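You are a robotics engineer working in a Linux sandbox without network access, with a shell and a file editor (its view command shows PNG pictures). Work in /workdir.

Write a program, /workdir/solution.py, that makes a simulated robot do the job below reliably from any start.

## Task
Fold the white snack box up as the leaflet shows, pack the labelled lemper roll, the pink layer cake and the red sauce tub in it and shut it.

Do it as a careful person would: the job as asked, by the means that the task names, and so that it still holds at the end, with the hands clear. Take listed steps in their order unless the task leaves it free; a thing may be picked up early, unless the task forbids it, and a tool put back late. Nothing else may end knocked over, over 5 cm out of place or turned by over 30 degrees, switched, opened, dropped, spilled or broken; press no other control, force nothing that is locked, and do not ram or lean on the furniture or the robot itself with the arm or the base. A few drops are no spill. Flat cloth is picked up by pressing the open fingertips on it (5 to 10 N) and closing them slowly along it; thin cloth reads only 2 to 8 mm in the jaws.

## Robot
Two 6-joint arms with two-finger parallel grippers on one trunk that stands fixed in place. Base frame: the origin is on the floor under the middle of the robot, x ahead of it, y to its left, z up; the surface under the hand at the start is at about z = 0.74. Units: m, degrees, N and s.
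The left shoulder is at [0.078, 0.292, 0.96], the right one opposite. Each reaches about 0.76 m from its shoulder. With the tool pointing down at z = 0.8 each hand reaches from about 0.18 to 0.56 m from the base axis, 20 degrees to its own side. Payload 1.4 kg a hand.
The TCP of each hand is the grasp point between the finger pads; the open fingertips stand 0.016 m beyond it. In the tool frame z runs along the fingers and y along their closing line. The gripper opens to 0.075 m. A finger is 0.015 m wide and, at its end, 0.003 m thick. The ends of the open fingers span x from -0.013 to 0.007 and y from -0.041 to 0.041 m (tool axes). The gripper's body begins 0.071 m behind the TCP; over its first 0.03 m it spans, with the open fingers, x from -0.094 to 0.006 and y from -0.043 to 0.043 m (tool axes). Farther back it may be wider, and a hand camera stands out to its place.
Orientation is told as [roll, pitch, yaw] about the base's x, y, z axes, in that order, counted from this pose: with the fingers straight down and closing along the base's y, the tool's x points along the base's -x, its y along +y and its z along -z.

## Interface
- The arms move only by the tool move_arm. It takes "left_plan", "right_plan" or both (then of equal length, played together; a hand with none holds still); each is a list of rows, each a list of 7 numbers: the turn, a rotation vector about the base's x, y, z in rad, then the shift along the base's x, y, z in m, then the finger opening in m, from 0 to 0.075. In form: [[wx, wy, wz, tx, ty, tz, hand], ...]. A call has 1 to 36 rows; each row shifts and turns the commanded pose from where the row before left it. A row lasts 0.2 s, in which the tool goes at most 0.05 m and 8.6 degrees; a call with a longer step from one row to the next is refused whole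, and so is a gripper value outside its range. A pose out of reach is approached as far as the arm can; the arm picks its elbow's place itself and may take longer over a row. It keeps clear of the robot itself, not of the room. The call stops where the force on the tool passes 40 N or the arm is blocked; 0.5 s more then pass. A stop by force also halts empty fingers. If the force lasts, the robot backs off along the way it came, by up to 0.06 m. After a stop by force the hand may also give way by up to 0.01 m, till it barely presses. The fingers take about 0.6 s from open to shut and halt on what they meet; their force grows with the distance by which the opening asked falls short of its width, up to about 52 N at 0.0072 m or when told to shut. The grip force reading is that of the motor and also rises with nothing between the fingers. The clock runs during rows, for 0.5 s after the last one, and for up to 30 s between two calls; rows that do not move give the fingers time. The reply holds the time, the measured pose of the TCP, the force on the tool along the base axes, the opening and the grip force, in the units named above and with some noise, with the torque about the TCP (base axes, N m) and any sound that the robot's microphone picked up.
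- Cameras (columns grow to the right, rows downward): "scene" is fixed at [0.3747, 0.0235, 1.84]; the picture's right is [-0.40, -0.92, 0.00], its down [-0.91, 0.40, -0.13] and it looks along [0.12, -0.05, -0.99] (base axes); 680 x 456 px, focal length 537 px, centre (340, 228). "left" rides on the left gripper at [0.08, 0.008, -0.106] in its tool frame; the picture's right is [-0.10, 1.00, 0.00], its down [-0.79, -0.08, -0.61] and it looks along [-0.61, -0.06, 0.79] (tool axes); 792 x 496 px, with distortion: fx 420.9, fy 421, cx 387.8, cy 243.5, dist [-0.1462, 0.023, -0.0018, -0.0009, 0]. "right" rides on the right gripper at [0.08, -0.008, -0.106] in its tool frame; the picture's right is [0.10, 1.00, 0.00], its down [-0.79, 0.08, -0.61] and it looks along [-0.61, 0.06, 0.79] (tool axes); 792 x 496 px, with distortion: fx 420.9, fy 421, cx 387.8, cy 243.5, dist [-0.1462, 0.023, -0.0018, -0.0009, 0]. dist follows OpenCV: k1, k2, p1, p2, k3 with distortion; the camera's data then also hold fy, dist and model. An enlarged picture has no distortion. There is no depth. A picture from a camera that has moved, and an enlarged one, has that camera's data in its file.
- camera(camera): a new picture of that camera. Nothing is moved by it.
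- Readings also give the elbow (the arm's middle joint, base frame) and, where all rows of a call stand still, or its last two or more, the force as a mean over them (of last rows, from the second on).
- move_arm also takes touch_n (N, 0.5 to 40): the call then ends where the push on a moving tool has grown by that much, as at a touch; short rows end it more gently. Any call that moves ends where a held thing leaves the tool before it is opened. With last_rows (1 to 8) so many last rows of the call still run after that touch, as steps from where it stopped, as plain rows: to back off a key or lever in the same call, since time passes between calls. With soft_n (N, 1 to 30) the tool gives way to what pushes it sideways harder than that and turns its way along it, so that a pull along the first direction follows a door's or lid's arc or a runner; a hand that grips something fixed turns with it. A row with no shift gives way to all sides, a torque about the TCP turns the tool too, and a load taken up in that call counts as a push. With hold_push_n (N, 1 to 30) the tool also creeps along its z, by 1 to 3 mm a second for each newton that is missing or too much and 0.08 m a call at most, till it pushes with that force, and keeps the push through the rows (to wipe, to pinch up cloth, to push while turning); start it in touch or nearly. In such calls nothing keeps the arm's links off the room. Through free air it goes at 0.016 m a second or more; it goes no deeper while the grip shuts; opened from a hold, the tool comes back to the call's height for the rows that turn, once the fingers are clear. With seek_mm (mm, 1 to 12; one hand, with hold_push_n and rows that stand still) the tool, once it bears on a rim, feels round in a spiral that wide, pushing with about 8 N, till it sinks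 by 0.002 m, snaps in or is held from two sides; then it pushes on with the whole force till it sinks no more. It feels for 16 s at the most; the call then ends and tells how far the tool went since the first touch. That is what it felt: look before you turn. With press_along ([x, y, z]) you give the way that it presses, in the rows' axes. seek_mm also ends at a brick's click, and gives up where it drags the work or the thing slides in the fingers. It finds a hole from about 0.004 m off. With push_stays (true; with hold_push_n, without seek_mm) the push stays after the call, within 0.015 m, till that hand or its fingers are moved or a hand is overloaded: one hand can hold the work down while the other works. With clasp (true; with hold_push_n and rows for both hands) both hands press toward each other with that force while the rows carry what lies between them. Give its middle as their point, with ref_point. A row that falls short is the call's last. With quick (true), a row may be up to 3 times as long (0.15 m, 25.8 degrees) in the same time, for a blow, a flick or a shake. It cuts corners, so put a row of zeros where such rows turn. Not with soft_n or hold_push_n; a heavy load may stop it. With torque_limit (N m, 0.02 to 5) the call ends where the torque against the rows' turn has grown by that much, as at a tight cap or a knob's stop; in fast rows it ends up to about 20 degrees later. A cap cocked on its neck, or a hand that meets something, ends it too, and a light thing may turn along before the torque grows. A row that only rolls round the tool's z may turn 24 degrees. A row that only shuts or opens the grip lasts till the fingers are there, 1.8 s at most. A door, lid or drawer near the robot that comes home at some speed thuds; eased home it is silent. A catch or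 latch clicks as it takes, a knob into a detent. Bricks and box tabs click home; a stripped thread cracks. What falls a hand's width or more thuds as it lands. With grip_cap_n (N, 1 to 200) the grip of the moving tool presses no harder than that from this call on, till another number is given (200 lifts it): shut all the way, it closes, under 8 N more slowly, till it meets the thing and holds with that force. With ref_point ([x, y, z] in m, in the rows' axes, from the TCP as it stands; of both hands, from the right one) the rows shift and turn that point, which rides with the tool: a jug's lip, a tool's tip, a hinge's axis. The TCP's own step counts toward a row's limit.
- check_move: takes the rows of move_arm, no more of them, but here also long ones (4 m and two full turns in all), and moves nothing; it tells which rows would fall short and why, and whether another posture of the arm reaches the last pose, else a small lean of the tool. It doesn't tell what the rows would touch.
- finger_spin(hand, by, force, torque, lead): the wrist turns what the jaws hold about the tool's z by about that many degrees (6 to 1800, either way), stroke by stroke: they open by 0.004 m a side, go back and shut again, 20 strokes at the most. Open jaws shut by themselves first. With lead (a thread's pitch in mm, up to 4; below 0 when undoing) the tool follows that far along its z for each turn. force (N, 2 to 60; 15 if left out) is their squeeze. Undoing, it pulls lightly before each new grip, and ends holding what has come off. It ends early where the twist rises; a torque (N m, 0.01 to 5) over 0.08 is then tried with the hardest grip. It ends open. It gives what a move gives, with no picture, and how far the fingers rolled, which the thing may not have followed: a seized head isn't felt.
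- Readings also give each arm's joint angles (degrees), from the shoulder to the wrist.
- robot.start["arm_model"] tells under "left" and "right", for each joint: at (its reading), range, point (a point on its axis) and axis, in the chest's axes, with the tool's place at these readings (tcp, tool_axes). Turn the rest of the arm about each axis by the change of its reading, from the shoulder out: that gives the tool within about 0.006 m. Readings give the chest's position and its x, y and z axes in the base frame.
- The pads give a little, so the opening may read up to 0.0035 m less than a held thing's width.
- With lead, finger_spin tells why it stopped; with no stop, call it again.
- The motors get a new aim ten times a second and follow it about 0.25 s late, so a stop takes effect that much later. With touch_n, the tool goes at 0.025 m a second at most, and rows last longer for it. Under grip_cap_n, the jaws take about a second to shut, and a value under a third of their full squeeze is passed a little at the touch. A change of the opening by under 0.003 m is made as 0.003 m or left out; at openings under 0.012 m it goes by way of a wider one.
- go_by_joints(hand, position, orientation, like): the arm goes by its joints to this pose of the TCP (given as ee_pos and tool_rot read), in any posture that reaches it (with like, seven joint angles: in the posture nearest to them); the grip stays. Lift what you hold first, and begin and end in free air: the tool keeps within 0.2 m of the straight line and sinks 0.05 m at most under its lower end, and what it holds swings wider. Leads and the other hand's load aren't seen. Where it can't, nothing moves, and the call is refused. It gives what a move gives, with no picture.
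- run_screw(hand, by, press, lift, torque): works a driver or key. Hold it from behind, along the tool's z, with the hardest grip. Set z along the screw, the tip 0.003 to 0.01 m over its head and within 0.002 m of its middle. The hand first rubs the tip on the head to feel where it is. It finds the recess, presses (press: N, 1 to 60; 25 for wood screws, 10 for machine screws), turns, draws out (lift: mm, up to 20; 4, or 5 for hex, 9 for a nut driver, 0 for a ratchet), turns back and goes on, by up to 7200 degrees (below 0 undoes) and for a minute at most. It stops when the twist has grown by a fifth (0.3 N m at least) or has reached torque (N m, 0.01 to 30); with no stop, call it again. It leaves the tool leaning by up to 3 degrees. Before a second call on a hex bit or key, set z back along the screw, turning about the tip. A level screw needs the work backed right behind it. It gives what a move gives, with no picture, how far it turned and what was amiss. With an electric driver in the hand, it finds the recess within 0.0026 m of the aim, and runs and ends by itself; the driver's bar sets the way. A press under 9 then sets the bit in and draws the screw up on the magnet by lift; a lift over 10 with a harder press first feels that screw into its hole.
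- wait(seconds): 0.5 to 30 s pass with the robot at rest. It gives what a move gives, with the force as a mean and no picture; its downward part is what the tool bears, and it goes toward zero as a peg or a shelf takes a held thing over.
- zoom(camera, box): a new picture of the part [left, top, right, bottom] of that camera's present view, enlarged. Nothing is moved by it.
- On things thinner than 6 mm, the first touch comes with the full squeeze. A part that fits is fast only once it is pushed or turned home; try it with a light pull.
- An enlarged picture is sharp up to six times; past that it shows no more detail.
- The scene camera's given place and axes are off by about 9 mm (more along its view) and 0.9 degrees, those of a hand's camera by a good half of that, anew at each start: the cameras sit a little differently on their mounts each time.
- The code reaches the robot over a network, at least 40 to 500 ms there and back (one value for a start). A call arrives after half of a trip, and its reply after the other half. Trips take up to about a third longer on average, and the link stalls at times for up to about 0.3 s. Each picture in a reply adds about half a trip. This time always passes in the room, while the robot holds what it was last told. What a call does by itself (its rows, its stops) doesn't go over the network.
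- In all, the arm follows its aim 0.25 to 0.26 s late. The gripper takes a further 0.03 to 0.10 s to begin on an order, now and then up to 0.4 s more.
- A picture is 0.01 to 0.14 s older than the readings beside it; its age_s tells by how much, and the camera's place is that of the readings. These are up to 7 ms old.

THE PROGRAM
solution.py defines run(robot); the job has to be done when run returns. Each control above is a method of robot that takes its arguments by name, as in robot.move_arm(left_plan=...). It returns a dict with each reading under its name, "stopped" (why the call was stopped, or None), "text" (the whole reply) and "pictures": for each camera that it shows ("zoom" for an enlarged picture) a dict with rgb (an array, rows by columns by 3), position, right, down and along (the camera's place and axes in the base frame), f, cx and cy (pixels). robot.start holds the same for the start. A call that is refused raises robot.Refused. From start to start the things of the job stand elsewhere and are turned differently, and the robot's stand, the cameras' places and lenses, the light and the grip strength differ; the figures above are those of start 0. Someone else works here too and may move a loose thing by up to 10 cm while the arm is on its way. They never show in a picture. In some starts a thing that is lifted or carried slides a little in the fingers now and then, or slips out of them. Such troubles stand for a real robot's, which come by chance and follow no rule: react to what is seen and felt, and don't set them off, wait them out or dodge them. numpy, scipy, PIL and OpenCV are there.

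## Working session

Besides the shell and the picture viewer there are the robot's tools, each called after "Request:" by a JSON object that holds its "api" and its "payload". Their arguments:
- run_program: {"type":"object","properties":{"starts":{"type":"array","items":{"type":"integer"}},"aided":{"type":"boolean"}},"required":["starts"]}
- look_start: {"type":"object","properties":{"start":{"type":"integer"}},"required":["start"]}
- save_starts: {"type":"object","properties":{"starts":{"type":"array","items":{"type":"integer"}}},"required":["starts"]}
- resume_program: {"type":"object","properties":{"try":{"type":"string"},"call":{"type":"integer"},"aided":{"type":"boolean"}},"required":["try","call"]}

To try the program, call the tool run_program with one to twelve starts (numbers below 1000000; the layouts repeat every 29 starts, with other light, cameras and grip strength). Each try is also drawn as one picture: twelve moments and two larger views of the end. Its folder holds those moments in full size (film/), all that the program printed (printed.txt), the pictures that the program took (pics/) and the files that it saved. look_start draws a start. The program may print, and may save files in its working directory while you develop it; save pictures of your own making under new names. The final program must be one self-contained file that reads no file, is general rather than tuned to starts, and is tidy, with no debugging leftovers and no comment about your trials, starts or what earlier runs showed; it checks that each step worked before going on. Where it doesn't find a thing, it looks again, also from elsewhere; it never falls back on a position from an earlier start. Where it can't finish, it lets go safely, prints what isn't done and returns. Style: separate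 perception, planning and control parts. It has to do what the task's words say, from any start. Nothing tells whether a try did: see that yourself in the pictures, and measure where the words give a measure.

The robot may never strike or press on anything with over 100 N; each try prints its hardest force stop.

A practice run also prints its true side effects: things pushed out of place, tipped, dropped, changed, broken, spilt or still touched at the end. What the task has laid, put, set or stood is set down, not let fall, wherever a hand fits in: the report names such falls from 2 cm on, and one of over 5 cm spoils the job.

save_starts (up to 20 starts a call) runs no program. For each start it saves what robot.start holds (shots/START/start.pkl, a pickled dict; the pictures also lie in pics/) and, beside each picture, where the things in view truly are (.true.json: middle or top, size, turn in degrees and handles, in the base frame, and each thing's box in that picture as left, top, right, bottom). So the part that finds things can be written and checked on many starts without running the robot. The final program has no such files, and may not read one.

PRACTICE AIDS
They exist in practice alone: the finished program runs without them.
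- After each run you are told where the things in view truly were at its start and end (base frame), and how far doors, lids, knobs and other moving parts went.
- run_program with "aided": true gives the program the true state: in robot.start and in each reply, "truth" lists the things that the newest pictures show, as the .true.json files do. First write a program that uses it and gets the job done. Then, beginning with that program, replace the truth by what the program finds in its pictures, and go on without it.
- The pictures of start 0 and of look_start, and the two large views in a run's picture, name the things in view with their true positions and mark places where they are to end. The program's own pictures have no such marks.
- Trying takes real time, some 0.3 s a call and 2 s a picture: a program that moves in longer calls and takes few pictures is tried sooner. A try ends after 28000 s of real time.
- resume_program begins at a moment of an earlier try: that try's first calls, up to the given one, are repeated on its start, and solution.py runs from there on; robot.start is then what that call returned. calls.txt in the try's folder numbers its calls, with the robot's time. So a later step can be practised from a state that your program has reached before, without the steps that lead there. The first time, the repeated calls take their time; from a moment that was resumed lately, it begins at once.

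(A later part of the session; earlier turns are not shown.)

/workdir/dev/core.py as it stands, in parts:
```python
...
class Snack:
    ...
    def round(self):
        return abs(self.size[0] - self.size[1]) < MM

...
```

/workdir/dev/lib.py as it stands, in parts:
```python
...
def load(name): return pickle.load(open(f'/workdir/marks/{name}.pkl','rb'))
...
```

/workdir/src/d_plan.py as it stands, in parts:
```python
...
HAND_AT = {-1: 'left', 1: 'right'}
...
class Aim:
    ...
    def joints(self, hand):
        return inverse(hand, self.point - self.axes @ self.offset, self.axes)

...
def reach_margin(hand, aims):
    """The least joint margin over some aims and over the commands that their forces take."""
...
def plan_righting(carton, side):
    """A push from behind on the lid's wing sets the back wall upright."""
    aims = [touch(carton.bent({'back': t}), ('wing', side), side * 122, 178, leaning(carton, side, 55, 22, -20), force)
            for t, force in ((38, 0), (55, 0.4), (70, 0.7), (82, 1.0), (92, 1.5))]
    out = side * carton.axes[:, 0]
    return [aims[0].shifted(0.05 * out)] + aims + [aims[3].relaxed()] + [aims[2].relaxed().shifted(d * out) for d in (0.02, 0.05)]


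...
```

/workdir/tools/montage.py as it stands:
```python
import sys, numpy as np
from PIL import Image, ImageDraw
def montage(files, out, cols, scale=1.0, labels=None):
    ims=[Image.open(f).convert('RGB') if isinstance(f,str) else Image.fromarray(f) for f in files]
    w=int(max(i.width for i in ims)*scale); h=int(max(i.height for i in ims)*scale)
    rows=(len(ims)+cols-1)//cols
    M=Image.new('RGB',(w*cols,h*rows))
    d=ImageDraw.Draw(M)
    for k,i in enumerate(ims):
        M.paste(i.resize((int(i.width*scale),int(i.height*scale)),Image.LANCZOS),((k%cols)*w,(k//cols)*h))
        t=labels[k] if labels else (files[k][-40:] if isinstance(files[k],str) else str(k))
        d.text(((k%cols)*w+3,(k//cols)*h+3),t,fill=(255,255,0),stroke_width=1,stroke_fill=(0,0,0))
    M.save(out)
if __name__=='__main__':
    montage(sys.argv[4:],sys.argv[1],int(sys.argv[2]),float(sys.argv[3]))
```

```bash
cd /workdir && sed -n 1,330p src/c_vision.py; ls runs/075_start31 | head -80; ls runs/075_start31/pics | tail -30
```

```text
# ----------------------------------------------------------------------------
# Perception
# ----------------------------------------------------------------------------
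class View:
    """A picture and the camera that took it."""

    def __init__(self, picture, camera, joints, openings):
        self.camera, self.joints, self.openings = camera, dict(joints), dict(openings)
        self.rgb = np.asarray(picture['rgb'])
        self.place = np.array(picture['position'], float)
        u, _, vt = np.linalg.svd(np.column_stack([picture['right'], picture['down'], picture['along']]))
        self.axes = u @ vt
        self.given = (self.place, self.axes)
        self.focal = vec(picture['f'], picture.get('fy', picture['f']))
        self.centre = vec(picture['cx'], picture['cy']) - 0.5
        self.lens = np.array(picture.get('dist', np.zeros(5)), float)
        self.size = vec(*self.rgb.shape[1::-1])
        self.shade = cv2.GaussianBlur(self.rgb[..., 1:].mean(2).astype(np.float32), (0, 0), 0.6)

    def project(self, points):
        """Pixels and depths of points; the depth is zero for points far outside the view."""
        c = (np.asarray(points) - self.place) @ self.axes
        x, y = np.moveaxis(c[..., :2] / np.maximum(c[..., 2:], 1e-3), -1, 0)
        r2 = x * x + y * y
        k1, k2, p1, p2, _ = self.lens
        scale = 1 + k1 * np.minimum(r2, 2.5) + k2 * np.minimum(r2, 2.5) ** 2
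        bent = np.stack([x * scale + 2 * p1 * x * y + p2 * (r2 + 2 * x * x),
                         y * scale + p1 * (r2 + 2 * y * y) + 2 * p2 * x * y], -1)
        bent = np.where((r2 < 2.5)[..., None], bent, np.stack([x, y], -1) * scale[..., None])
        return bent * self.focal + self.centre, np.where(r2 < 2.5, c[..., 2], 0.0)

    def rays(self, pixels):
        matrix = np.array([[self.focal[0], 0, self.centre[0]], [0, self.focal[1], self.centre[1]], [0, 0, 1]])
        flat = cv2.undistortPointsIter(np.asarray(pixels, float).reshape(-1, 1, 2), matrix, self.lens, None, None,
                                       (cv2.TERM_CRITERIA_COUNT, 20, 0))[:, 0]
        return np.column_stack([flat, np.ones(len(flat))]) @ self.axes.T

    def on_level(self, pixels, z):
        d = self.rays(pixels)
        return self.place + d * ((z - self.place[2]) / np.minimum(d[:, 2:], -1e-6))

    def inside(self, pixels, border=3):
        return ((pixels >= border) & (pixels < self.size - 1 - border)).all(-1)

    def cover(self, pieces, grow=0):
        """Mask of the pixels that convex pieces hide."""
        mask = np.zeros(self.rgb.shape[:2], np.uint8)
        for corners in pieces:
            pairs = (corners[:, None] + (corners - corners[:, None]) * np.linspace(0, 0.5, 4)[:, None, None, None])
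            points = pairs.reshape(-1, 3)
            points = points[(points - self.place) @ self.axes[:, 2] > 0.02]
            if len(points) > 2:
                pixels = np.clip(self.project(points)[0], -4000, 4000).round().astype(np.int32)
                cv2.fillConvexPoly(mask, cv2.convexHull(pixels), 1)
        if grow:
            mask = cv2.dilate(mask, cv2.getStructuringElement(cv2.MORPH_ELLIPSE, (2 * grow + 1, 2 * grow + 1)))
        return mask > 0


def edge_samples(spacing=4.0):
    """Points along all cut edges: panel number, place, direction along the edge."""
    rows = []
    for i, name in enumerate(NAMES):
        for cut in PANELS[name].cuts:
            for a, b in zip(cut, cut[1:]):
                n = int(round(np.linalg.norm(b - a) / spacing))
                rows += [(i, *(a + (b - a) * (k + 0.5) / n), HALF_CARD, *unit(b - a), 0) for k in range(n)]
    rows = np.array(rows)
    return rows[:, 0].astype(int), rows[:, 1:4], rows[:, 4:7]


EDGE_PANEL, EDGE_POINT, EDGE_ALONG = edge_samples()


def behind_card(frames, origin, points, sign):
    """Whether a panel lies between the points and the origin (sign -1) or beyond the points (sign 1)."""
    hit = np.zeros(len(points), bool)
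    for name in NAMES:
        R, t = frames[name]
        o, p = (origin - t) @ R / MM, (points - t) @ R / MM
        face = HALF_CARD + np.copysign(HALF_CARD, o[2] - HALF_CARD)
        drop = o[2] - p[:, 2]
        share = (o[2] - face) / np.where(abs(drop) < 1e-9, 1e-9, drop)
        cross = o[:2] + (p[:, :2] - o[:2]) * share[:, None]
        hull = PANELS[name].hull
        side = np.roll(hull, -1, 0) - hull
        inward = np.column_stack([-side[:, 1], side[:, 0]]) / np.linalg.norm(side, axis=1)[:, None]
        within = (cross @ inward.T - (hull * inward).sum(1) > -0.3).all(1)
        hit |= within & (share > 0) & (sign * (share - 1) * np.linalg.norm(p - o, axis=1) > 1.0)
    return hit


def carton_edges(view, carton, hidden):
    """The cut edges that the view should show: points, pixels, outward normals, panels, whether dark lies outside."""
    frames = carton.frames()
    R = np.array([frames[n][0] for n in NAMES])[EDGE_PANEL]
    t = np.array([frames[n][1] for n in NAMES])[EDGE_PANEL]
    middle = np.einsum('nij,nj->ni', R, EDGE_POINT) * MM + t
    along, normal = np.einsum('nij,nj->ni', R, EDGE_ALONG), R[:, :, 2]
    outward = np.cross(along, normal)
    sight = view.place - middle
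    sight /= np.linalg.norm(sight, axis=1)[:, None]
    facing = (sight * normal).sum(1)
    points = middle + normal * np.sign(facing)[:, None] * HALF_CARD * MM
    pixels, depth = view.project(points)
    step = view.project(points + along * MM)[0] - pixels
    across = np.column_stack([step[:, 1], -step[:, 0]]) / (np.linalg.norm(step, axis=1)[:, None] + 1e-9)
    across *= np.sign(((view.project(points + outward * MM)[0] - pixels) * across).sum(1))[:, None]
    keep = (depth > 0.02) & view.inside(pixels) & (abs(facing) > 0.08)
    keep[keep] &= ~hidden[tuple(pixels[keep].round().astype(int).T[::-1])]
    keep[keep] &= ~behind_card(frames, view.place, points[keep], -1)
    dark = ~behind_card(frames, view.place, (points + outward * MM)[keep], 1)
    weight = np.minimum(np.linalg.norm(step, axis=1)[keep] * 4 / 6, 1)
    return points[keep], pixels[keep], across[keep], EDGE_PANEL[keep], dark, weight


def edge_candidates(shade, pixels, across, reach):
    """Steps in brightness along each normal: their offsets and their signed heights (bright inside is positive)."""
    offsets = np.arange(-reach - 2, reach + 3, dtype=np.float32)
    line = pixels[:, None] + across[:, None] * offsets[:, None]
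    side = np.column_stack([across[:, 1], -across[:, 0]])[:, None]
    profile = sum(cv2.remap(shade, (line + side * k).astype(np.float32), None, cv2.INTER_LINEAR,
                            borderMode=cv2.BORDER_REPLICATE) for k in (-1.2, 0, 1.2)) / 3
    slope = profile[:, :-2] - profile[:, 2:]
    bright = np.maximum(profile[:, :-2], profile[:, 2:])[:, 1:-1] + 8
    sign = np.sign(slope[:, 1:-1])
    before, here, after = slope[:, :-2] * sign, slope[:, 1:-1] * sign, slope[:, 2:] * sign
    peak = (here > before) & (here >= after)
    shift = 0.5 * (after - before) / np.maximum(2 * here - before - after, 1e-6)
    return offsets[2:-2] + np.where(peak, shift, 0), np.where(peak, slope[:, 1:-1] / bright, 0)


FINGER_OUTLINE = np.array([(10.5, 21.9, -60.1), (7.3, 6.2, -13.7), (6.1, 2.15, 14.0), (4.2, 0, 15.9), (-8.2, 0, 14.3),
                           (-37.9, 0, -27.6)])
LINK_MASSES = (1.47, 0.98, 0.47, 0.4, 0.6)


def finger_edges(opening):
    """Points on the outline of both fingers and the outline's direction there, in the tool frame."""
    counts = (24, 12, 2, 6, 20)
    points = np.vstack([a + np.outer(np.linspace(0.08, 0.92, n), b - a)
                        for a, b, n in zip(FINGER_OUTLINE, FINGER_OUTLINE[1:], counts)]) * MM + Y * opening / 2
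    along = np.repeat([unit(d) for d in np.diff(FINGER_OUTLINE, axis=0)], counts, 0)
    flip = vec(1, -1, 1)
    return np.vstack([points, points * flip]), np.vstack([along, -along * flip])


def gravity_torques(hand, q):
    _, R, joints, axes = arm_links(hand, q)
    centres = [*((joints[1:4] + joints[2:5]) / 2), joints[4], joints[4] + 0.07 * R[:, 2]]
    moments = [np.cross(c - joints, -9.81 * m * Z) * (np.arange(6) < k)[:, None]
               for k, c, m in zip(range(2, 7), centres, LINK_MASSES)]
    return (sum(moments) * axes).sum(1)


def pixel_pull(view, points, pixels, across):
    """How far each pixel moves along its normal for each metre that its point moves along x, y, z."""
    return np.stack([((view.project(points + e * 1e-4)[0] - pixels) * across).sum(1) / 1e-4 for e in (X, Y, Z)], 1)


def settle_on_edges(J, offset, strength, weight, sigmas, information, deviation):
    """Step of the parameters that lays predicted edges on found ones, matching ever more narrowly."""
    step = np.zeros(J.shape[1])
    for sigma in np.repeat(sigmas, 2):
        like = strength * np.exp(-0.5 * ((offset - (J @ step)[:, None]) / sigma) ** 2)
        total = like.sum(1)
        target = (like * offset).sum(1) / (total + 1e-9)
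        found = total / (total + 0.15)
        w = weight * found / (2 * sigma) ** 2
        H = J.T @ (J * w[:, None]) + information
        step = np.linalg.solve(H, J.T @ (w * target) - information @ deviation)
    return step, H, found


WIDE_SEARCH = ((70, (35, 25, 18, 12)), (25, (10, 7, 5)), (10, (3, 2)), (4, (1.3, 1, 1)))


class Estimate:
    """What is known of the cameras' mounts, the joints' offsets and the carton, with its covariance."""
    MOUNT = {'left': slice(0, 6), 'right': slice(6, 12), 'scene': slice(12, 18)}
    OFFSETS = {'left': slice(18, 24), 'right': slice(24, 30)}
    PLACE, BENDS, SIZE = slice(30, 33), slice(33, 33 + len(CREASES)), 33 + len(CREASES)

    def __init__(self):
        self.x, self.flat = np.zeros(self.SIZE), 'base'
        hand = [0.004, 0.004, 0.006] + [0.007] * 3
        offsets = list(np.radians([0.8, 1.0, 1.3, 2.2, 1.3, 1.8]))
        self.cov = np.diag(np.square(2 * hand + [0.007, 0.007, 0.012] + [0.012] * 3 + 2 * offsets + [1e-4] * (self.SIZE - 30)))

    def carton(self, x=None):
        x = self.x if x is None else x
        place = x[self.PLACE]
        return Carton(place[:2], np.degrees(place[2]), zip(CREASES, np.degrees(x[self.BENDS])), self.flat)

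    def reset(self, i, value, spread):
        self.x[i] = value
        self.cov[i, :] = self.cov[:, i] = 0
        self.cov[i, i] = spread ** 2

    def expect_place(self, centre, yaw, shift, twist):
        for i, value, spread in zip(range(30, 33), (*centre[:2], np.radians(yaw)), (shift, shift, np.radians(twist))):
            self.reset(i, value, spread)

    def doubt_place(self, shift, twist):
        self.cov[self.PLACE, self.PLACE] += np.diag(np.square([shift, shift, np.radians(twist)]))

    def expect_bend(self, crease, degrees, spread):
        self.reset(33 + CREASES.index(crease), np.radians(degrees), np.radians(spread))

    def doubt_bends(self, creases, spread):
        for crease in creases:
            i = 33 + CREASES.index(crease)
            self.cov[i, i] += np.radians(spread) ** 2

    def bend_spread(self, crease):
        i = 33 + CREASES.index(crease)
        return np.degrees(np.sqrt(self.cov[i, i]))

    def mount_spread(self, hand):
        return np.sqrt(np.diag(self.cov)[self.MOUNT[hand]][:3].mean())

    def joint_error(self, hand, q, x=None):
        return (self.x if x is None else x)[self.OFFSETS[hand]] + JOINT_GIVE * gravity_torques(hand, q)

    def aim_view(self, view, x=None):
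        """Puts the view where its camera truly is; gives the derivative of that pose (shift, turn) by the state."""
        x = self.x if x is None else x
        mount = x[self.MOUNT[view.camera]]
        G = np.zeros((6, self.SIZE))
        if view.camera == 'scene':
            view.place, view.axes = view.given[0] + mount[:3], exp_rot(mount[3:]) @ view.given[1]
            G[:, self.MOUNT['scene']] = np.eye(6)
            return G
        hand, q = view.camera, view.joints[view.camera]
        p0, R0 = forward(hand, q)
        p, R, joints, axes = arm_links(hand, q + self.joint_error(hand, q, x))
        view.place = p + R @ ((view.given[0] - p0) @ R0 + mount[:3])
        view.axes = R @ exp_rot(mount[3:]) @ R0.T @ view.given[1]
        G[:, self.MOUNT[hand]] = np.kron(np.eye(2), R)
        G[:, self.OFFSETS[hand]] = np.vstack([np.cross(axes, view.place - joints).T, axes.T])
        return G

    def robot_cover(self, view):
        """The pixels that the arms may hide."""
        self.aim_view(view)
        mask = np.zeros(view.rgb.shape[:2], bool)
        for hand in HANDS:
            q = view.joints[hand] + self.joint_error(hand, view.joints[hand])
            p, R = forward(hand, q)
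            pieces = robot_pieces(hand, q, view.openings[hand])
            if hand == view.camera:
                mask |= view.cover(pieces[:5] + [slider_piece(view.openings[hand], hand) @ R.T + p], 7)
            else:
                mask |= view.cover(pieces, 5)
        return mask

    def learn_mount(self, view):
        """Finds a hand camera's place on its gripper from the outline of the fingers; tells how well that fits."""
        hand, part = view.camera, self.MOUNT[view.camera]
        shade = cv2.GaussianBlur(view.rgb[..., 0].astype(np.float32), (0, 0), 0.6)
        information, x, q = np.linalg.inv(self.cov), self.x.copy(), view.joints[hand]
        local, along = finger_edges(view.openings[hand])
        for reach, sigmas in WIDE_SEARCH:
            G = self.aim_view(view, x)
            p, R = forward(hand, q + self.joint_error(hand, q, x))
            points = local @ R.T + p
            pixels = view.project(points)[0]
            run = view.project(points + along @ R.T * MM)[0] - pixels
            across = np.column_stack([-run[:, 1], run[:, 0]]) / np.linalg.norm(run, axis=1)[:, None]
            offset, height = edge_candidates(shade, pixels, across, reach)
            pull = pixel_pull(view, points, pixels, across)
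            J = np.zeros((len(points), self.SIZE))
            J[:, part] = -np.hstack([pull, np.cross(points - view.place, pull)]) @ G[:, part]
            step, H, found = settle_on_edges(J, offset, np.clip((-height - 0.08) / 0.2, 0, 1), 2.0, sigmas,
                                             information, x - self.x)
            x += step
        if found.mean() > 0.55:
            self.x, self.cov = x, np.linalg.inv(H)
        return found.mean()

    def fit_carton(self, view, hidden, start, search):
        """Fits the state to the carton's edges in a view, beginning at the state `start`."""
        wobble = vec(*[0.001] * 3, *[0.003] * 3) * (0.2 if view.camera == 'scene' else 1.0)
        information = np.zeros((self.SIZE + 6,) * 2)
        information[:-6, :-6], information[-6:, -6:] = np.linalg.inv(self.cov), np.diag(wobble ** -2)
        x, mean = np.r_[start, np.zeros(6)], np.r_[self.x, np.zeros(6)]
        for reach, sigmas in search:
            G = np.hstack([self.aim_view(view, x), np.eye(6)])
            view.place, view.axes = view.place + x[-6:-3], exp_rot(x[-3:]) @ view.axes
            carton = self.carton(x)
            points, pixels, across, panel, dark, weight = carton_edges(view, carton, hidden)
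            if len(points) < 12:
                return None
            offset, height = edge_candidates(view.shade, pixels, across, reach)
            pull = pixel_pull(view, points, pixels, across)
            frames = carton.frames()
            hinges = np.array([frames[c][0] @ PANELS[c].crease * MM + frames[c][1] for c in CREASES])
            axes = np.array([frames[c][0] @ PANELS[c].axis for c in CREASES])
            J = -np.hstack([pull, np.cross(points - view.place, pull)]) @ G
            J[:, self.PLACE] = np.column_stack([pull[:, :2], np.cross(points - carton.centre, pull)[:, 2]])
            moved = MOVED_BY[panel] - MOVED_BY[NAMES.index(self.flat)]
            J[:, self.BENDS] = (np.cross(axes, points[:, None] - hinges) * pull[:, None]).sum(2) * moved
            step, H, found = settle_on_edges(J, offset, edge_strength(height, dark), weight, sigmas, information, x - mean)
            x += step
        return Fit(x[:-6], np.linalg.inv(H)[:-6, :-6], pixels, panel, found, weight)

    def scan_bend(self, view, hidden, crease, angles):
        """For each angle of a crease, how strongly the view shows the edges that would follow from it."""
        self.aim_view(view)
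        column, evidence = CREASES.index(crease), []
        moved = MOVED_BY[:, column] != MOVED_BY[NAMES.index(self.flat), column]
        for angle in angles:
            points, pixels, across, panel, dark, weight = carton_edges(view, self.carton().bent({crease: angle}), hidden)
            own = moved[panel]
            if own.sum() < 4:
                evidence.append(0.0)
                continue
            slack = np.clip(0.0025 * view.focal[0] / np.linalg.norm(points[own] - view.place, axis=1), 1.5, 8)[:, None]
            offset, height = edge_candidates(view.shade, pixels[own], across[own], 16)
            like = (edge_strength(height, dark[own]) * np.exp(-0.5 * (offset / slack) ** 2)).max(1)
            evidence.append(weight[own] @ (like - 0.3))
        return np.array(evidence)

    def accept(self, fit):
        self.x, self.cov = fit.x, (fit.cov + fit.cov.T) / 2


def edge_strength(height, dark):
0.pkl
1.pkl
10.pkl
11.pkl
12.pkl
13.pkl
14.pkl
15.pkl
16.pkl
2.pkl
3.pkl
4.pkl
5.pkl
6.pkl
7.pkl
8.pkl
9.pkl
calls.txt
film
film.png
fit01.jpg
fit02.jpg
fit03.jpg
fit04.jpg
fit05.jpg
fit06.jpg
fit07.jpg
fit08.jpg
fit09.jpg
fit10.jpg
fit11.jpg
fit12.jpg
fit13.jpg
fit14.jpg
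fit15.jpg
fit16.jpg
fit17.jpg
fit18.jpg
fit19.jpg
fit20.jpg
fit21.jpg
fit22.jpg
fit23.jpg
fit24.jpg
fit25.jpg
fit26.jpg
fit27.jpg
fit28.jpg
fit29.jpg
fit30.jpg
fit31.jpg
fit32.jpg
fit33.jpg
fit34.jpg
fit35.jpg
fit36.jpg
fit37.jpg
fit38.jpg
fit39.jpg
fit40.jpg
fit41.jpg
fit42.jpg
fit43.jpg
fit44.jpg
fit45.jpg
fit46.jpg
fit47.jpg
fit48.jpg
fit49.jpg
fit50.jpg
fit51.jpg
fit52.jpg
fit53.jpg
fit54.jpg
fit55.jpg
fit56.jpg
fit57.jpg
fit58.jpg
fit59.jpg
fit60.jpg
360_zoom.json
360_zoom.png
362_zoom.json
362_zoom.png
366_zoom.json
366_zoom.png
368_left.json
368_left.png
372_left.json
372_left.png
376_left.json
376_left.png
384_zoom.json
384_zoom.png
385_zoom.json
385_zoom.png
387_zoom.json
387_zoom.png
391_zoom.json
391_zoom.png
393_left.json
393_left.png
398_left.json
398_left.png
402_left.json
402_left.png
409_scene.json
409_scene.png
410_scene.json
410_scene.png
```

```bash
cd /workdir && sed -n 330,500p src/c_vision.py; grep -n "measured fe+" -B3 runs/075_start29/log.txt | cut -c1-250; grep -n "measured lid" -B12 runs/075_start31/log.txt | cut -c1-220
```

```text
def edge_strength(height, dark):
    return np.where(dark[:, None], np.clip((height - 0.08) / 0.25, 0, 1), np.clip((abs(height) - 0.025) / 0.08, 0, 1))


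class Fit:
    def __init__(self, x, cov, pixels, panel, found, weight):
        self.x, self.cov, self.pixels, self.panel, self.found, self.weight = x, cov, pixels, panel, found, weight
        self.score = found @ weight / weight.sum()

    def support(self, name):
        """How many edge points of a panel are in view, and the share of them that was found."""
        w = self.weight * (self.panel == NAMES.index(name))
        return w.sum(), self.found @ w / (w.sum() + 1e-9)


MAP_CORNER, MAP_CELL = vec(-0.1, -0.9), 0.004
MAP_POINTS = np.moveaxis(np.mgrid[:275, :425, :1], 0, -1)[:, :, 0] * MAP_CELL + vec(*MAP_CORNER, TABLE)


def table_map(view, image):
    """The image as it lies on the table's level; rows run along x, columns along y."""
    pixels, depth = view.project(MAP_POINTS)
    return cv2.remap(image.astype(np.float32), pixels.astype(np.float32), None, cv2.INTER_LINEAR) * (depth > 0)


def round_kernel(radius):
    return cv2.getStructuringElement(cv2.MORPH_ELLIPSE, (2 * int(radius) + 1,) * 2)


def find_carton(view, hidden, guess, twists):
    """The carton, shifted and turned so that its outline best matches the pale area of a view, and how well it does."""
    rgb = cv2.GaussianBlur(view.rgb.astype(np.float32), (0, 0), 0.7)
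    white = np.percentile(rgb.min(2), 92)
    pale = table_map(view, np.clip((rgb.min(2) / white - 0.58) / 0.1, -1, 1) * ~hidden).astype(np.float32)
    half, best = 82, (-np.inf, guess)
    for twist in twists:
        carton = Carton(guess.centre, guess.yaw + twist, guess.bends, guess.flat)
        shape = np.zeros((2 * half + 1,) * 2, np.uint8)
        for corners in carton.pieces():
            cells = (view.on_level(view.project(corners)[0], TABLE) - guess.centre)[:, 1::-1] / MAP_CELL + half
            cv2.fillConvexPoly(shape, cv2.convexHull((cells * 16).round().astype(np.int32)), 1, shift=4)
        rim = cv2.dilate(shape, np.ones((7, 7), np.uint8)) - shape
        band = shape - cv2.erode(shape, np.ones((7, 7), np.uint8))
        template = (band / band.sum() + shape / shape.sum() - 2 * (rim / rim.sum())).astype(np.float32) / 4
        score = cv2.matchTemplate(pale, template, cv2.TM_CCORR)
        i, j = np.unravel_index(score.argmax(), score.shape)
        if score[i, j] > best[0]:
            best = (score[i, j], Carton(MAP_POINTS[i + half, j + half], carton.yaw, guess.bends, guess.flat))
    return best[::-1]


TINTS = {'pale': [(0.0, 0.0)], 'wood': [(0.29, -0.22)], 'pink': [(0.72, 0.25), (0.32, 0.15)], 'red': [(0.68, -0.17)],
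         'green': [(-0.05, -0.4)]}


def card_colour(view, hidden, carton):
    pixels, depth = view.project(carton_points(carton))
    columns, rows = pixels[view.inside(pixels) & (depth > 0)].round().astype(int).T
    return np.median(view.rgb[rows, columns][~hidden[rows, columns]], 0) + 4


def tint_masks(view, white):
    """Sorts the pixels by their red and blue against their green, with the card's colour as white."""
    rgb = (cv2.GaussianBlur(view.rgb.astype(np.float32), (0, 0), 0.8) + 4) / white
    ratios = np.log(rgb[..., ::2] / rgb[..., 1:2])
    nearest = np.argmin([np.min([((ratios - tint) ** 2).sum(2) for tint in shades], 0) for shades in TINTS.values()], 0)
    return {name: nearest == i for i, name in enumerate(TINTS)}


class Tabletop:
    """The table as far as it has been seen: its extent, its bare places and the large things on it."""

    def __init__(self):
        self.bare = self.covered = self.extent = np.zeros(MAP_POINTS.shape[:2], bool)
        self.fixtures = np.zeros((0, 3))

    def add(self, view, tints, hidden):
        near = np.linalg.norm(MAP_POINTS - view.place, axis=2) < (9 if view.camera == 'scene' else 0.55)
        wood = cv2.morphologyEx(tints['wood'].astype(np.uint8), cv2.MORPH_OPEN, round_kernel(2)) > 0
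        self.bare = self.bare | (table_map(view, wood & ~hidden) > 0.5) & near
        self.covered = self.covered | (table_map(view, ~wood & ~hidden) > 0.5) & near

    def conclude(self, carton):
        blank = np.zeros(self.bare.shape, np.uint8)
        blank[self.cells(carton_points(carton))] = 1
        blank = cv2.dilate(blank, round_kernel(5))
        solid = cv2.morphologyEx(self.bare.astype(np.uint8), cv2.MORPH_OPEN, round_kernel(4)) > 0
        labels = cv2.connectedComponents((cv2.dilate(solid.astype(np.uint8), round_kernel(8)) | blank))[1]
        table = (labels == labels[self.cells(carton.centre)]) & solid
        extent = cv2.fillConvexPoly(0 * blank, cv2.convexHull(cv2.findNonZero(table.astype(np.uint8))), 1)
        large = cv2.morphologyEx((self.covered & ~self.bare & (blank == 0)).astype(np.uint8), cv2.MORPH_OPEN, round_kernel(9))
        large &= cv2.erode(extent, round_kernel(4))
        self.extent = cv2.distanceTransform(extent, cv2.DIST_L2, 5) * MAP_CELL
        self.fixtures = MAP_POINTS[::2, ::2][large[::2, ::2] > 0]

    @staticmethod
    def cells(points):
        cells = ((points[..., :2] - MAP_CORNER) / MAP_CELL).round().astype(int)
        return tuple(np.moveaxis(np.clip(cells, 0, np.array(MAP_POINTS.shape[:2]) - 1), -1, 0))

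    def inset(self, points):
        """How far points lie inside the table's edge."""
        return self.extent[self.cells(points)]

    def overrun(self, carton, clearance=0.012):
        """How far the carton would have to come nearer to keep clear of what stands behind it."""
        points = carton_points(carton)[::3]
        behind = self.fixtures[self.fixtures[:, 0] > 0.55]
        beside = abs(points[:, None, 1] - behind[:, 1]) < clearance
        return np.max((points[:, None, 0] + clearance - behind[:, 0])[beside], initial=0.0)

    def obstacles(self):
        """Points of the large things, taken to rise steeply from their feet."""
        return np.vstack([self.fixtures[::3] + vec(0.6, 0, 1) * h for h in (0, 0.03, 0.06, 0.1, 0.15, 0.2)])


def fit_snack(view, gains, snack):
    """Shifts and turns a snack till its face and its body cover the most gain; gives it and its mean gain."""
    def gain(pose):
        moved = snack.at((*pose[:2], snack.foot[2]), pose[2])
        outlines = [view.project(moved.placed(part))[0] for part in (snack.body, snack.face)]
        corner = np.maximum(outlines[0].min(0).astype(int), 0)
        window = np.s_[corner[1]:max(int(outlines[0][:, 1].max()) + 2, 0), corner[0]:max(int(outlines[0][:, 0].max()) + 2, 0)]
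        parts = np.zeros(gains[0][window].shape, np.uint8)
        if not parts.size:
            return -1.0
        for i, outline in enumerate(outlines):
            cv2.fillConvexPoly(parts, cv2.convexHull(((outline - corner) * 16).round().astype(np.int32)), i + 1, shift=4)
        area = max(cv2.contourArea(cv2.convexHull(outlines[0].astype(np.float32))), (parts > 0).sum())
        return sum(g[window][parts == i + 1].sum() for i, g in enumerate(gains)) / area

    moves = [sign * step for step in np.diag([1.0, 1.0, 1500.0])[:2 if snack.round else 3] for sign in (1, -1)]
    starts = [vec(*snack.foot[:2], yaw) for yaw in ([0] if snack.round else range(0, 180, 45))]
    results = []
    for pose in starts:
        best = gain(pose)
        for step in (0.012, 0.006, 0.003, 0.0015, 0.0007):
            for _ in range(8):
                score, trial = max(((gain(pose + move * step), pose + move * step) for move in moves), key=lambda pair: pair[0])
                if score <= best:
                    break
                best, pose = score, trial
        results.append((best, *pose))
    score, x, y, yaw = max(results)
    return snack.at((x, y, snack.foot[2]), yaw), score


def find_snack(view, tints, hidden, card, snack, tabletop):
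    """The snack where a view shows it, and how well it fits; `card` masks the carton, whose white is no label."""
    seen, own = ~hidden, tints[snack.colour] & ~hidden
    pale = tints['pale'] & ~card
    if snack.face_colour == 'pale':
        gains = [1.0 * own + 0.1 * pale - tints['wood'], 1.0 * pale + 0.5 * (own | tints['red'] | tints['pale'] & card) - 0.5 * tints['wood']]
    else:
        gains = [0.4 * ~(tints['wood'] | tints['pale'] & card) - 0.3 * tints['wood'], 1.5 * own - 0.5]
    gains = [g * seen for g in gains]
    count, labels, stats, centres = cv2.connectedComponentsWithStats(cv2.dilate(own.astype(np.uint8), round_kernel(4)))
    seeds, best = [], (None, 0.0)
    for i in range(1, count):
        foot = view.on_level(centres[i], TABLE + snack.size[2] / 2)[0] - Z * snack.size[2] / 2
        area = (own & (labels == i)).sum() * (np.linalg.norm(foot - view.place) / view.focal[0]) ** 2
        if tabletop.inset(foot) > 0 and 0.04 < area / snack.size[:2].prod() < 2.5:
            seeds.append((area, *foot))
    for _, *foot in sorted(seeds)[-4:]:
        found, score = fit_snack(view, gains, snack.at(foot, 0))
        inside = view.cover([found.placed(found.body)])
        if own[inside].mean() > (0.06 if snack.colour == 'green' else 0.22) and score > best[1]:
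            best = (found, score)
    return best
58-[44s 0.82 w192]#143 looked l(-53,-62,36)F(1,-0,-9)o2 r(95,6,79)F(1,-1,1)o0 box d(2,-6,-0) | 
59-      est/true be+ 94/83
60-#146 front ear l(-53,-61,36)F(1,0,-9)o2 r(104,-45,97)F(0,-0,1)o0 box d(3,-7,-0) | back=59.0? fe+=90.6
61:[45s 0.81 w181]#147 measured fe+ -0.5 true fe+=90.6 l(-53,-61,36)F(1,0,-9)o2 r(104,-45,97)F(0,-0,1)o0 box d(3,-7,-0) | 
144-[74s 0.59 w204]#297 measured w- 90.2 true w-=91.4 l(-138,22,142)F(-2,0,1)o63 r(90,-17,53)F(1,-1,-9)o9 box d(-0,8,-1) | w-=91.4
145-MARK 16 call 297 t=654
146-== 17 shut the lid
147-[75s 0.61 w206]#298 looked l(-138,20,142)F(-2,0,1)o63 r(90,-16,53)F(1,-1,-9)o9 box d(0,8,-0) | 
148-[76l 0.50 w46]#300 looked l(-40,27,229)F(-1,0,1)o68 r(91,-15,53)F(1,-1,-9)o9 box d(0,9,-0) | lid=-0.8
149-#301 astride l(-28,31,150)F(0,0,-3)o37 r(90,-15,52)F(1,-1,-9)o9 box d(0,9,-0) | lid=5.5 flap=132.0
150-#304 lid 54 l(-28,-17,116)F(1,-0,-4)o37 box d(-1,9,-0) | back=91.2 lid=45.4 flap=129.4 r+=88.0?
151-#305 lid 62 l(-28,-26,104)F(1,1,-5)o37 box d(-1,9,-0) | lid=55.5 flap=126.2
152-#306 lid 70 l(-29,-33,93)F(2,2,-6)o37 box d(-1,9,-0) | lid=64.8 flap=123.2
153-#307 lid 74 l(-29,-36,84)F(1,1,-5)o37 box d(0,9,-0) | lid=71.7 flap=121.2
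154-#308 shutting l(-29,-25,66)F(1,0,-8)o64 box d(-4,-0,2) | lid=91.1 flap=88.6
155-[77s 0.64 w103]#312 looked box d(-1,9,2) | 
156:[78s 0.59 w185]#313 measured lid 41.9 true lid=91.1? box d(-1,10,2) | 
```

```bash
cd /workdir && rm -f view/a.png; python3 tools/montage.py view/a.png 2 1.0 runs/075_start29/fit44.jpg runs/075_start29/fit45.jpg runs/075_start31/fit77.jpg runs/075_start31/fit78.jpg
```

```text
(no output)
```

View /workdir/view/a.png

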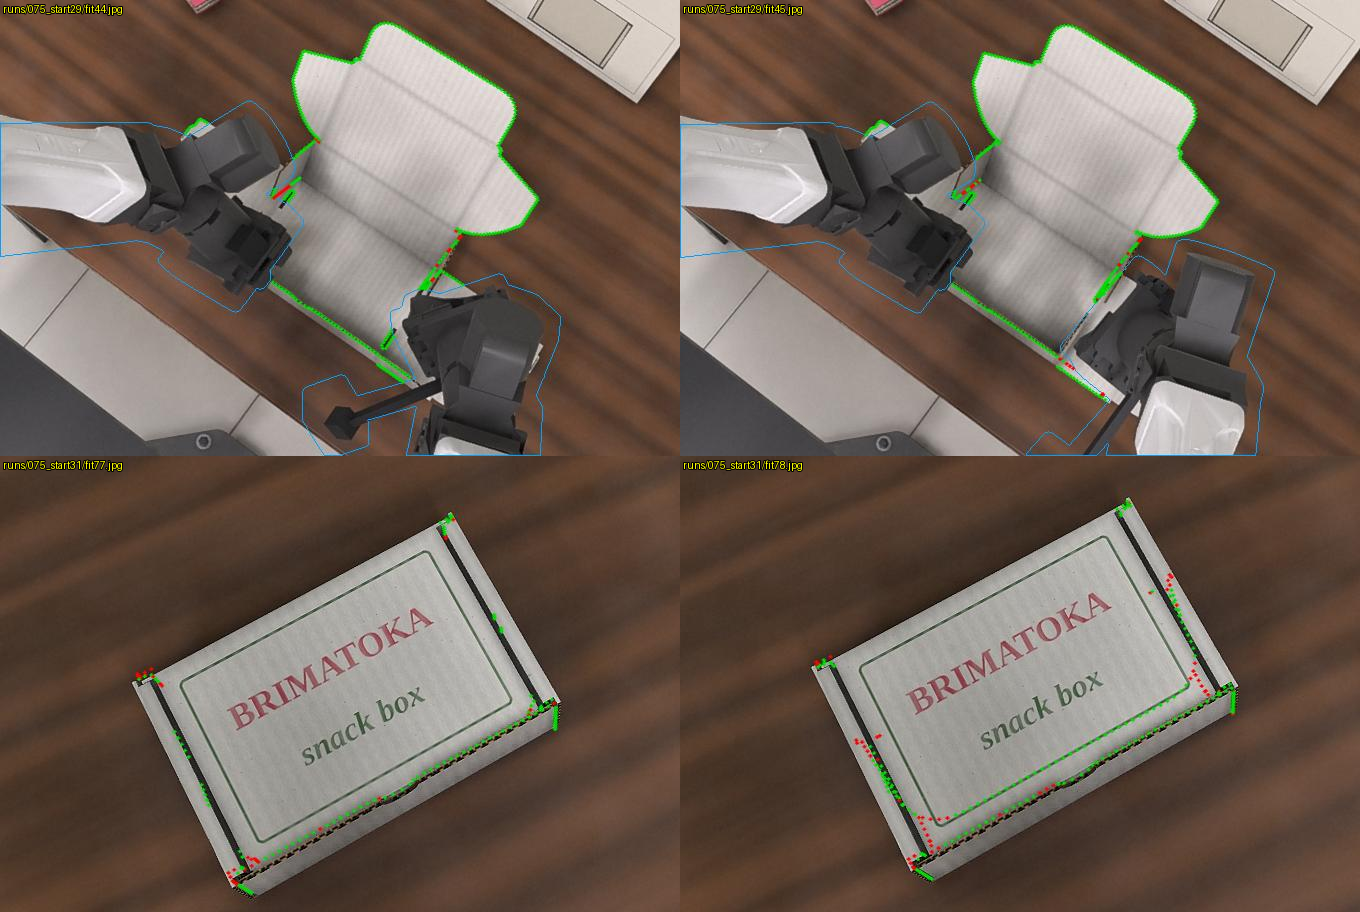

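```bash
cd /workdir && cat dev/L.py | head -70; sed -n 325,390p src/d_plan.py; cat > /tmp/t.py <<'E'
import sys; sys.path.insert(0,'/workdir/dev')
from R import *
for st in (29,31,33,35,36,38,39):
    try: m=pickle.load(open('/workdir/runs/075_start%d/5.pkl'%st,'rb'))
    except: continue
    J=m['J']; C=J.carton; side=J.bench.side; hand=HAND_AT[side]
    aims=plan_righting(C,side)
    print(st,side,C.centre[:2]*1e3,round(C.yaw,1),[round(reach_margin(hand,[a]),1) for a in aims], np.degrees(aims[0].joints(hand)) if aims[0].joints(hand) is not None else None)
E
python3 /tmp/t.py
```

```text
"""offline: everything in src plus helpers"""
import glob,json,pickle,sys,time,subprocess
from PIL import Image
subprocess.run([sys.executable,'/workdir/tools/build.py'])
from core import *
exec(open('/workdir/dev/fit0.py').read())
sys.path.insert(0,'/workdir/tools')
from montage import montage
np.set_printoptions(precision=3,suppress=True,linewidth=200)
def load_pic(f):
    p=json.load(open(f.replace('.png','.json'))); p['rgb']=np.array(Image.open(f).convert('RGB')); return p
def sketch(carton,aims,looks=((0,0,-1),(1,0,0),(0,1,0)),centre=None,scale=700,size=(440,400),extra=()):
    """orthographic views; looks are in the carton's frame"""
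    ims=[]; c=carton.at(0,0,90) if centre is None else centre
    shapes=[(np.column_stack([PANELS[n].hull,np.full(len(PANELS[n].hull),1.5)])*MM@R.T+t,(235,225,180)) for n,(R,t) in carton.frames().items()]
    for h,a in aims.items():
        if a.joints(h) is not None: shapes+=[(p,(120,160,255) if h=='left' else (255,140,120)) for p in robot_pieces(h,a.joints(h),a.opening)]
    shapes+=[(p,(100,220,100)) for p in extra]
    for d in looks:
        d=carton.axes@unit(d); r=carton.axes[:,0] if abs(d[2])>0.95 else unit(np.cross(d,Z)); dn=np.cross(d,r); im=np.full((size[1],size[0],3),255,np.uint8)
        for pts,col in sorted(shapes,key=lambda s:-(s[0].mean(0)@d)):
            hull=cv2.convexHull((np.column_stack([(pts-c)@r,(pts-c)@dn])*scale+np.array(size)/2).round().astype(np.int32))
            o=im.copy(); cv2.fillConvexPoly(o,hull,col); im=cv2.addWeighted(o,0.55,im,0.45,0); cv2.polylines(im,[hull],True,(40,40,40),1,cv2.LINE_AA)
        ims.append(im)
    return ims
def pcs(h,a,cmd=False):
    q=a.joints(h)
    if q is None: return None
    if cmd: q=q+a.torques(h,q)*(1/JOINT_STIFFNESS+JOINT_GIVE)
    return robot_pieces(h,q,a.opening)
def cgap(h,a,C,without=(),fingers=True):
    p=pcs(h,a)
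    return -99 if p is None else gap(p if fingers else p[2:],carton_points(C,without))*1e3
def tgap(h,a):
    p=pcs(h,a)
    return -99 if p is None else (np.vstack(p[2:])[:,2].min()-TABLE)*1e3
def agap(l,r,cmd=False):
    a,b=pcs('left',l,cmd),pcs('right',r,cmd)
    return -99 if a is None or b is None else gap(a,piece_points(b),0.12)*1e3
def xmin(h,a,cmd=True):
    p=pcs(h,a,cmd)
    if p is None: return -99
    P=np.vstack(p[:-2]); P=P[P[:,2]<1.03]
    return P[:,0].min()*1e3
def frame(C,head,lean,roll):
    """head: lean heading (deg, box frame); roll: heading (box frame) of the tool x axis"""
    d=lambda a:C.axes@vec(cosd(a),sind(a),0)
    z=pointing(d(head),lean); R=turn(np.cross(-Z,z)/max(np.linalg.norm(np.cross(-Z,z)),1e-9),lean)
    return tool_frame(z,x=R@d(roll))
def search_hold(h,C,pt,force,cartons,others,opening=0.0,leans=(0,12,24,36),without=('base',),top=6,heads=range(0,360,30),rolls=range(0,360,30)):
    P=np.vstack([carton_points(c,without) for c in cartons]); O=np.vstack([piece_points(pcs(OTHER[h],a)) for a in others]) if others else np.zeros((0,3)); out=[]
    for lean in leans:
        for head in (heads if lean else [0]):
            for roll in rolls:
                a=Aim(C.at(*pt),frame(C,head,lean,roll),opening,force=force)
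                m=reach_margin(h,[a,a.withdrawn(0.04)])
                if m<4: continue
                p=pcs(h,a); g=gap(p,P)*1e3; o=gap(p,O,0.08)*1e3; t=tgap(h,a); xm=xmin(h,a)
                out.append((min(m/12,g/15,o/50,t/20,(xm-175)/25),head,lean,roll,round(m),round(g),round(o),round(t),round(xm)))
    out.sort(key=lambda r:(-min(r[0],1),r[2],-r[0]))
    for r in out[:top]: print('  score %.2f head %d lean %d roll %d | margin %d card %d arm %d table %d xmin %d'%r)
    return out
def judge(h,steps,hold=None,without=(),text=''):
    R=[(reach_margin(h,[a]),xmin(h,a),tgap(h,a),cgap(h,a,D,without),99 if hold is None else min(agap(*((a,hold) if h=='left' else (hold,a)),c) for c in (0,1))) for D,a in steps]
    R=np.array(R).round().astype(int); print(text,' '.join('%s %s'%(n,str(R[:,i].tolist()).replace(' ','')) for i,n in enumerate(('reach','xmin','table','card','arm')) if R[:,i].min()<(20,200,20,15,45)[i]))
def margins(h,D,a,hold,without,ahead=None):
    r=reach_margin(h,[a])
    if r<0: return (r,0,0,0,0)
    pts=carton_points(D,without); p=pcs(h,a)
    return (r,min(xmin(h,a),xmin(h,a,False)),tgap(h,a),gap(p,pts,0.03)*1e3,99 if hold is None else gap(pcs(h,a,True),hold,0.06)*1e3)
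        aim = touch(bent, inner, side * (170 + reach), 5, axes, push, opening, leading)
        aims.append(aim.but(force=aim.force - drag * side * bent.frames()[inner][0][:, 0]))
    return aims


def plan_tuck(carton, side):
    """One finger takes the inner wall down while the other keeps the outer wall upright."""
    inward = -side * carton.axes[:, 0]
    stations = ((84, 5, 55, 31, 0.072, 4, 1.2), (75, 12, 45, 35, 0.056, 4, 1.2), (75, 22, 34, 40, 0.052, 2.5, 1.2),
                (75, 36, 25, 44, 0.05, 1.5, 1.2), (86, 38, 25, 44, 0.028, 0.5, 1.2), (93, 38, 25, 44, 0.016, 0, 0.8))
    return [Aim(carton.at(side * x, y, z), leaning(carton, side, 0, lean), opening, force=push * inward - press * Z)
            for x, y, z, lean, opening, press, push in stations]


def side_hold(carton, side, opening, press):
    """The fingers are astride a side wall and the plate between them bears on its top."""
    return Aim(carton.at(side * 95, -29, 68), leaning(carton, side, 0, 44), opening, PLATE, -press * Z)


def box_hold(carton, side):
    """How the hand of one side keeps the box down: by the front wall, clear of the ear, or by the finished side wall."""
    if carton.bends['front ear', side] < 45:
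        return pinch(carton, 'front', side * 65, -72, side * 30, side).but(force=-8 * Z)
    if carton.bends['inner', side] < 45:
        return pinch(carton, 'front', side * 52, -94, side * 37, side).but(force=-8 * Z)
    if not carton.near(WORK_PLACE, 0.03, 9):
        return pinch(carton, 'front', side * 30, -98, side * 25, side).but(force=-8 * Z)
    return Aim(carton.at(side * 95, -12, 51), leaning(carton, side, 0, 56), 0.0, force=-10 * Z)


def carried(aim, start, end, panel):
    """The aim that goes along with a panel from one state of the carton to another."""
    (R0, t0), (R1, t1) = start.frames()[panel], end.frames()[panel]
    return aim.but(point=R1 @ R0.T @ (aim.point - t0) + t1, axes=R1 @ R0.T @ aim.axes)


def plan_squaring(carton, side):
    """The holding hand slides the box to its place and sets the front wall upright."""
    end = Carton(WORK_PLACE.centre, WORK_PLACE.yaw, {**carton.bends, 'front': 90})
    hold = box_hold(carton, side)
    aims = [carried(hold, carton, carton.towards(end, share), 'front') for share in (0.33, 0.66, 1)]
    return [aim.but(force=-0.5 * Z) for aim in aims] + aims[-1:]


def plan_bracing(hold, aims):
    """The holding hand's aims: it takes most of the other hand's level force."""
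    forces = [-0.8 * level(aim.force) for aim in aims]
    return [hold.but(force=hold.force + f, moment=hold.moment + np.cross(level(aim.point - hold.point), f))
            for aim, f in zip(aims, forces)]


def plan_flap(carton, side):
    """The pinched flap is turned by a couple that leaves the lid's own crease unloaded; then the upper finger goes on."""
    def grip(angle):
        return pinch(carton.bent({'flap': angle}), 'flap', side * 45, 288, side * 48, side)

    crease, couple = carton.on('lid', side * 45, 246), 0.28
    force = -couple / 0.1195 * carton.normal('lid')
    aims = [aim.but(force=force, moment=couple * carton.axes[:, 0] + np.cross(crease - aim.point, force))
            for aim in map(grip, (22, 40, 58, 76))]
    for t, pitch, opening, back, down in ((76, 76, 0.0, 1.3, 5.2), (80, 74, 0.012, 1.4, 5.4), (92, 70, 0.03, 1.9, 5.4),
                                          (108, 66, 0.03, 2.6, 5.2)):
        axes = grip(pitch).axes
        aims.append(Aim(carton.bent({'flap': t, 'lid': 6}).on('flap', side * 45, 288, 0), axes, opening,
                        pad(opening, np.sign(axes[2, 1])), carton.axes @ vec(0, back, -down)))
    return aims
29 1 [434.8   0.8] 271.0 [np.float64(1.3), np.float64(15.0), np.float64(31.1), np.float64(35.2), np.float64(35.1), np.float64(35.1), np.float64(35.7), np.float64(34.8), np.float64(33.7)] [-2.7 85.9 23.3 53.5 35.8 23.3]
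31 1 [431.7   0.3] 271.2 [np.float64(5.9), np.float64(17.5), np.float64(33.1), np.float64(35.1), np.float64(35.1), np.float64(35.1), np.float64(35.6), np.float64(34.8), np.float64(33.7)] [-2.7 83.4 27.9 51.6 35.8 23.1]
33 1 [433.1   0.7] 270.7 [np.float64(9.0), np.float64(18.9), np.float64(34.0), np.float64(35.3), np.float64(35.3), np.float64(35.3), np.float64(35.8), np.float64(34.9), np.float64(33.8)] [-2.8 81.9 31.  49.5 35.9 23.7]
35 -1 [429.4   1.6] 269.5 [np.float64(14.7), np.float64(23.1), np.float64(35.4), np.float64(35.2), np.float64(35.2), np.float64(35.2), np.float64(35.8), np.float64(34.9), np.float64(33.7)] [-3.1 79.2 36.7 46.8 35.8 23.4]
36 1 [431.9   0.8] 270.8 [np.float64(10.3), np.float64(19.8), np.float64(34.5), np.float64(35.3), np.float64(35.3), np.float64(35.3), np.float64(35.8), np.float64(34.9), np.float64(33.8)] [-2.8 81.4 32.3 48.9 35.9 23.6]
38 1 [433.2  -0.4] 270.7 [np.float64(8.7), np.float64(18.8), np.float64(33.8), np.float64(35.2), np.float64(35.2), np.float64(35.2), np.float64(35.8), np.float64(34.9), np.float64(33.7)] [-2.9 82.2 30.7 49.7 35.8 23.5]
39 1 [428.3  -0.6] 270.2 [np.float64(18.2), np.float64(25.4), np.float64(35.5), np.float64(35.4), np.float64(35.4), np.float64(35.4), np.float64(35.9), np.float64(35.0), np.float64(33.8)] [-3.1 77.5 40.2 44.6 35.9 23.9]
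```

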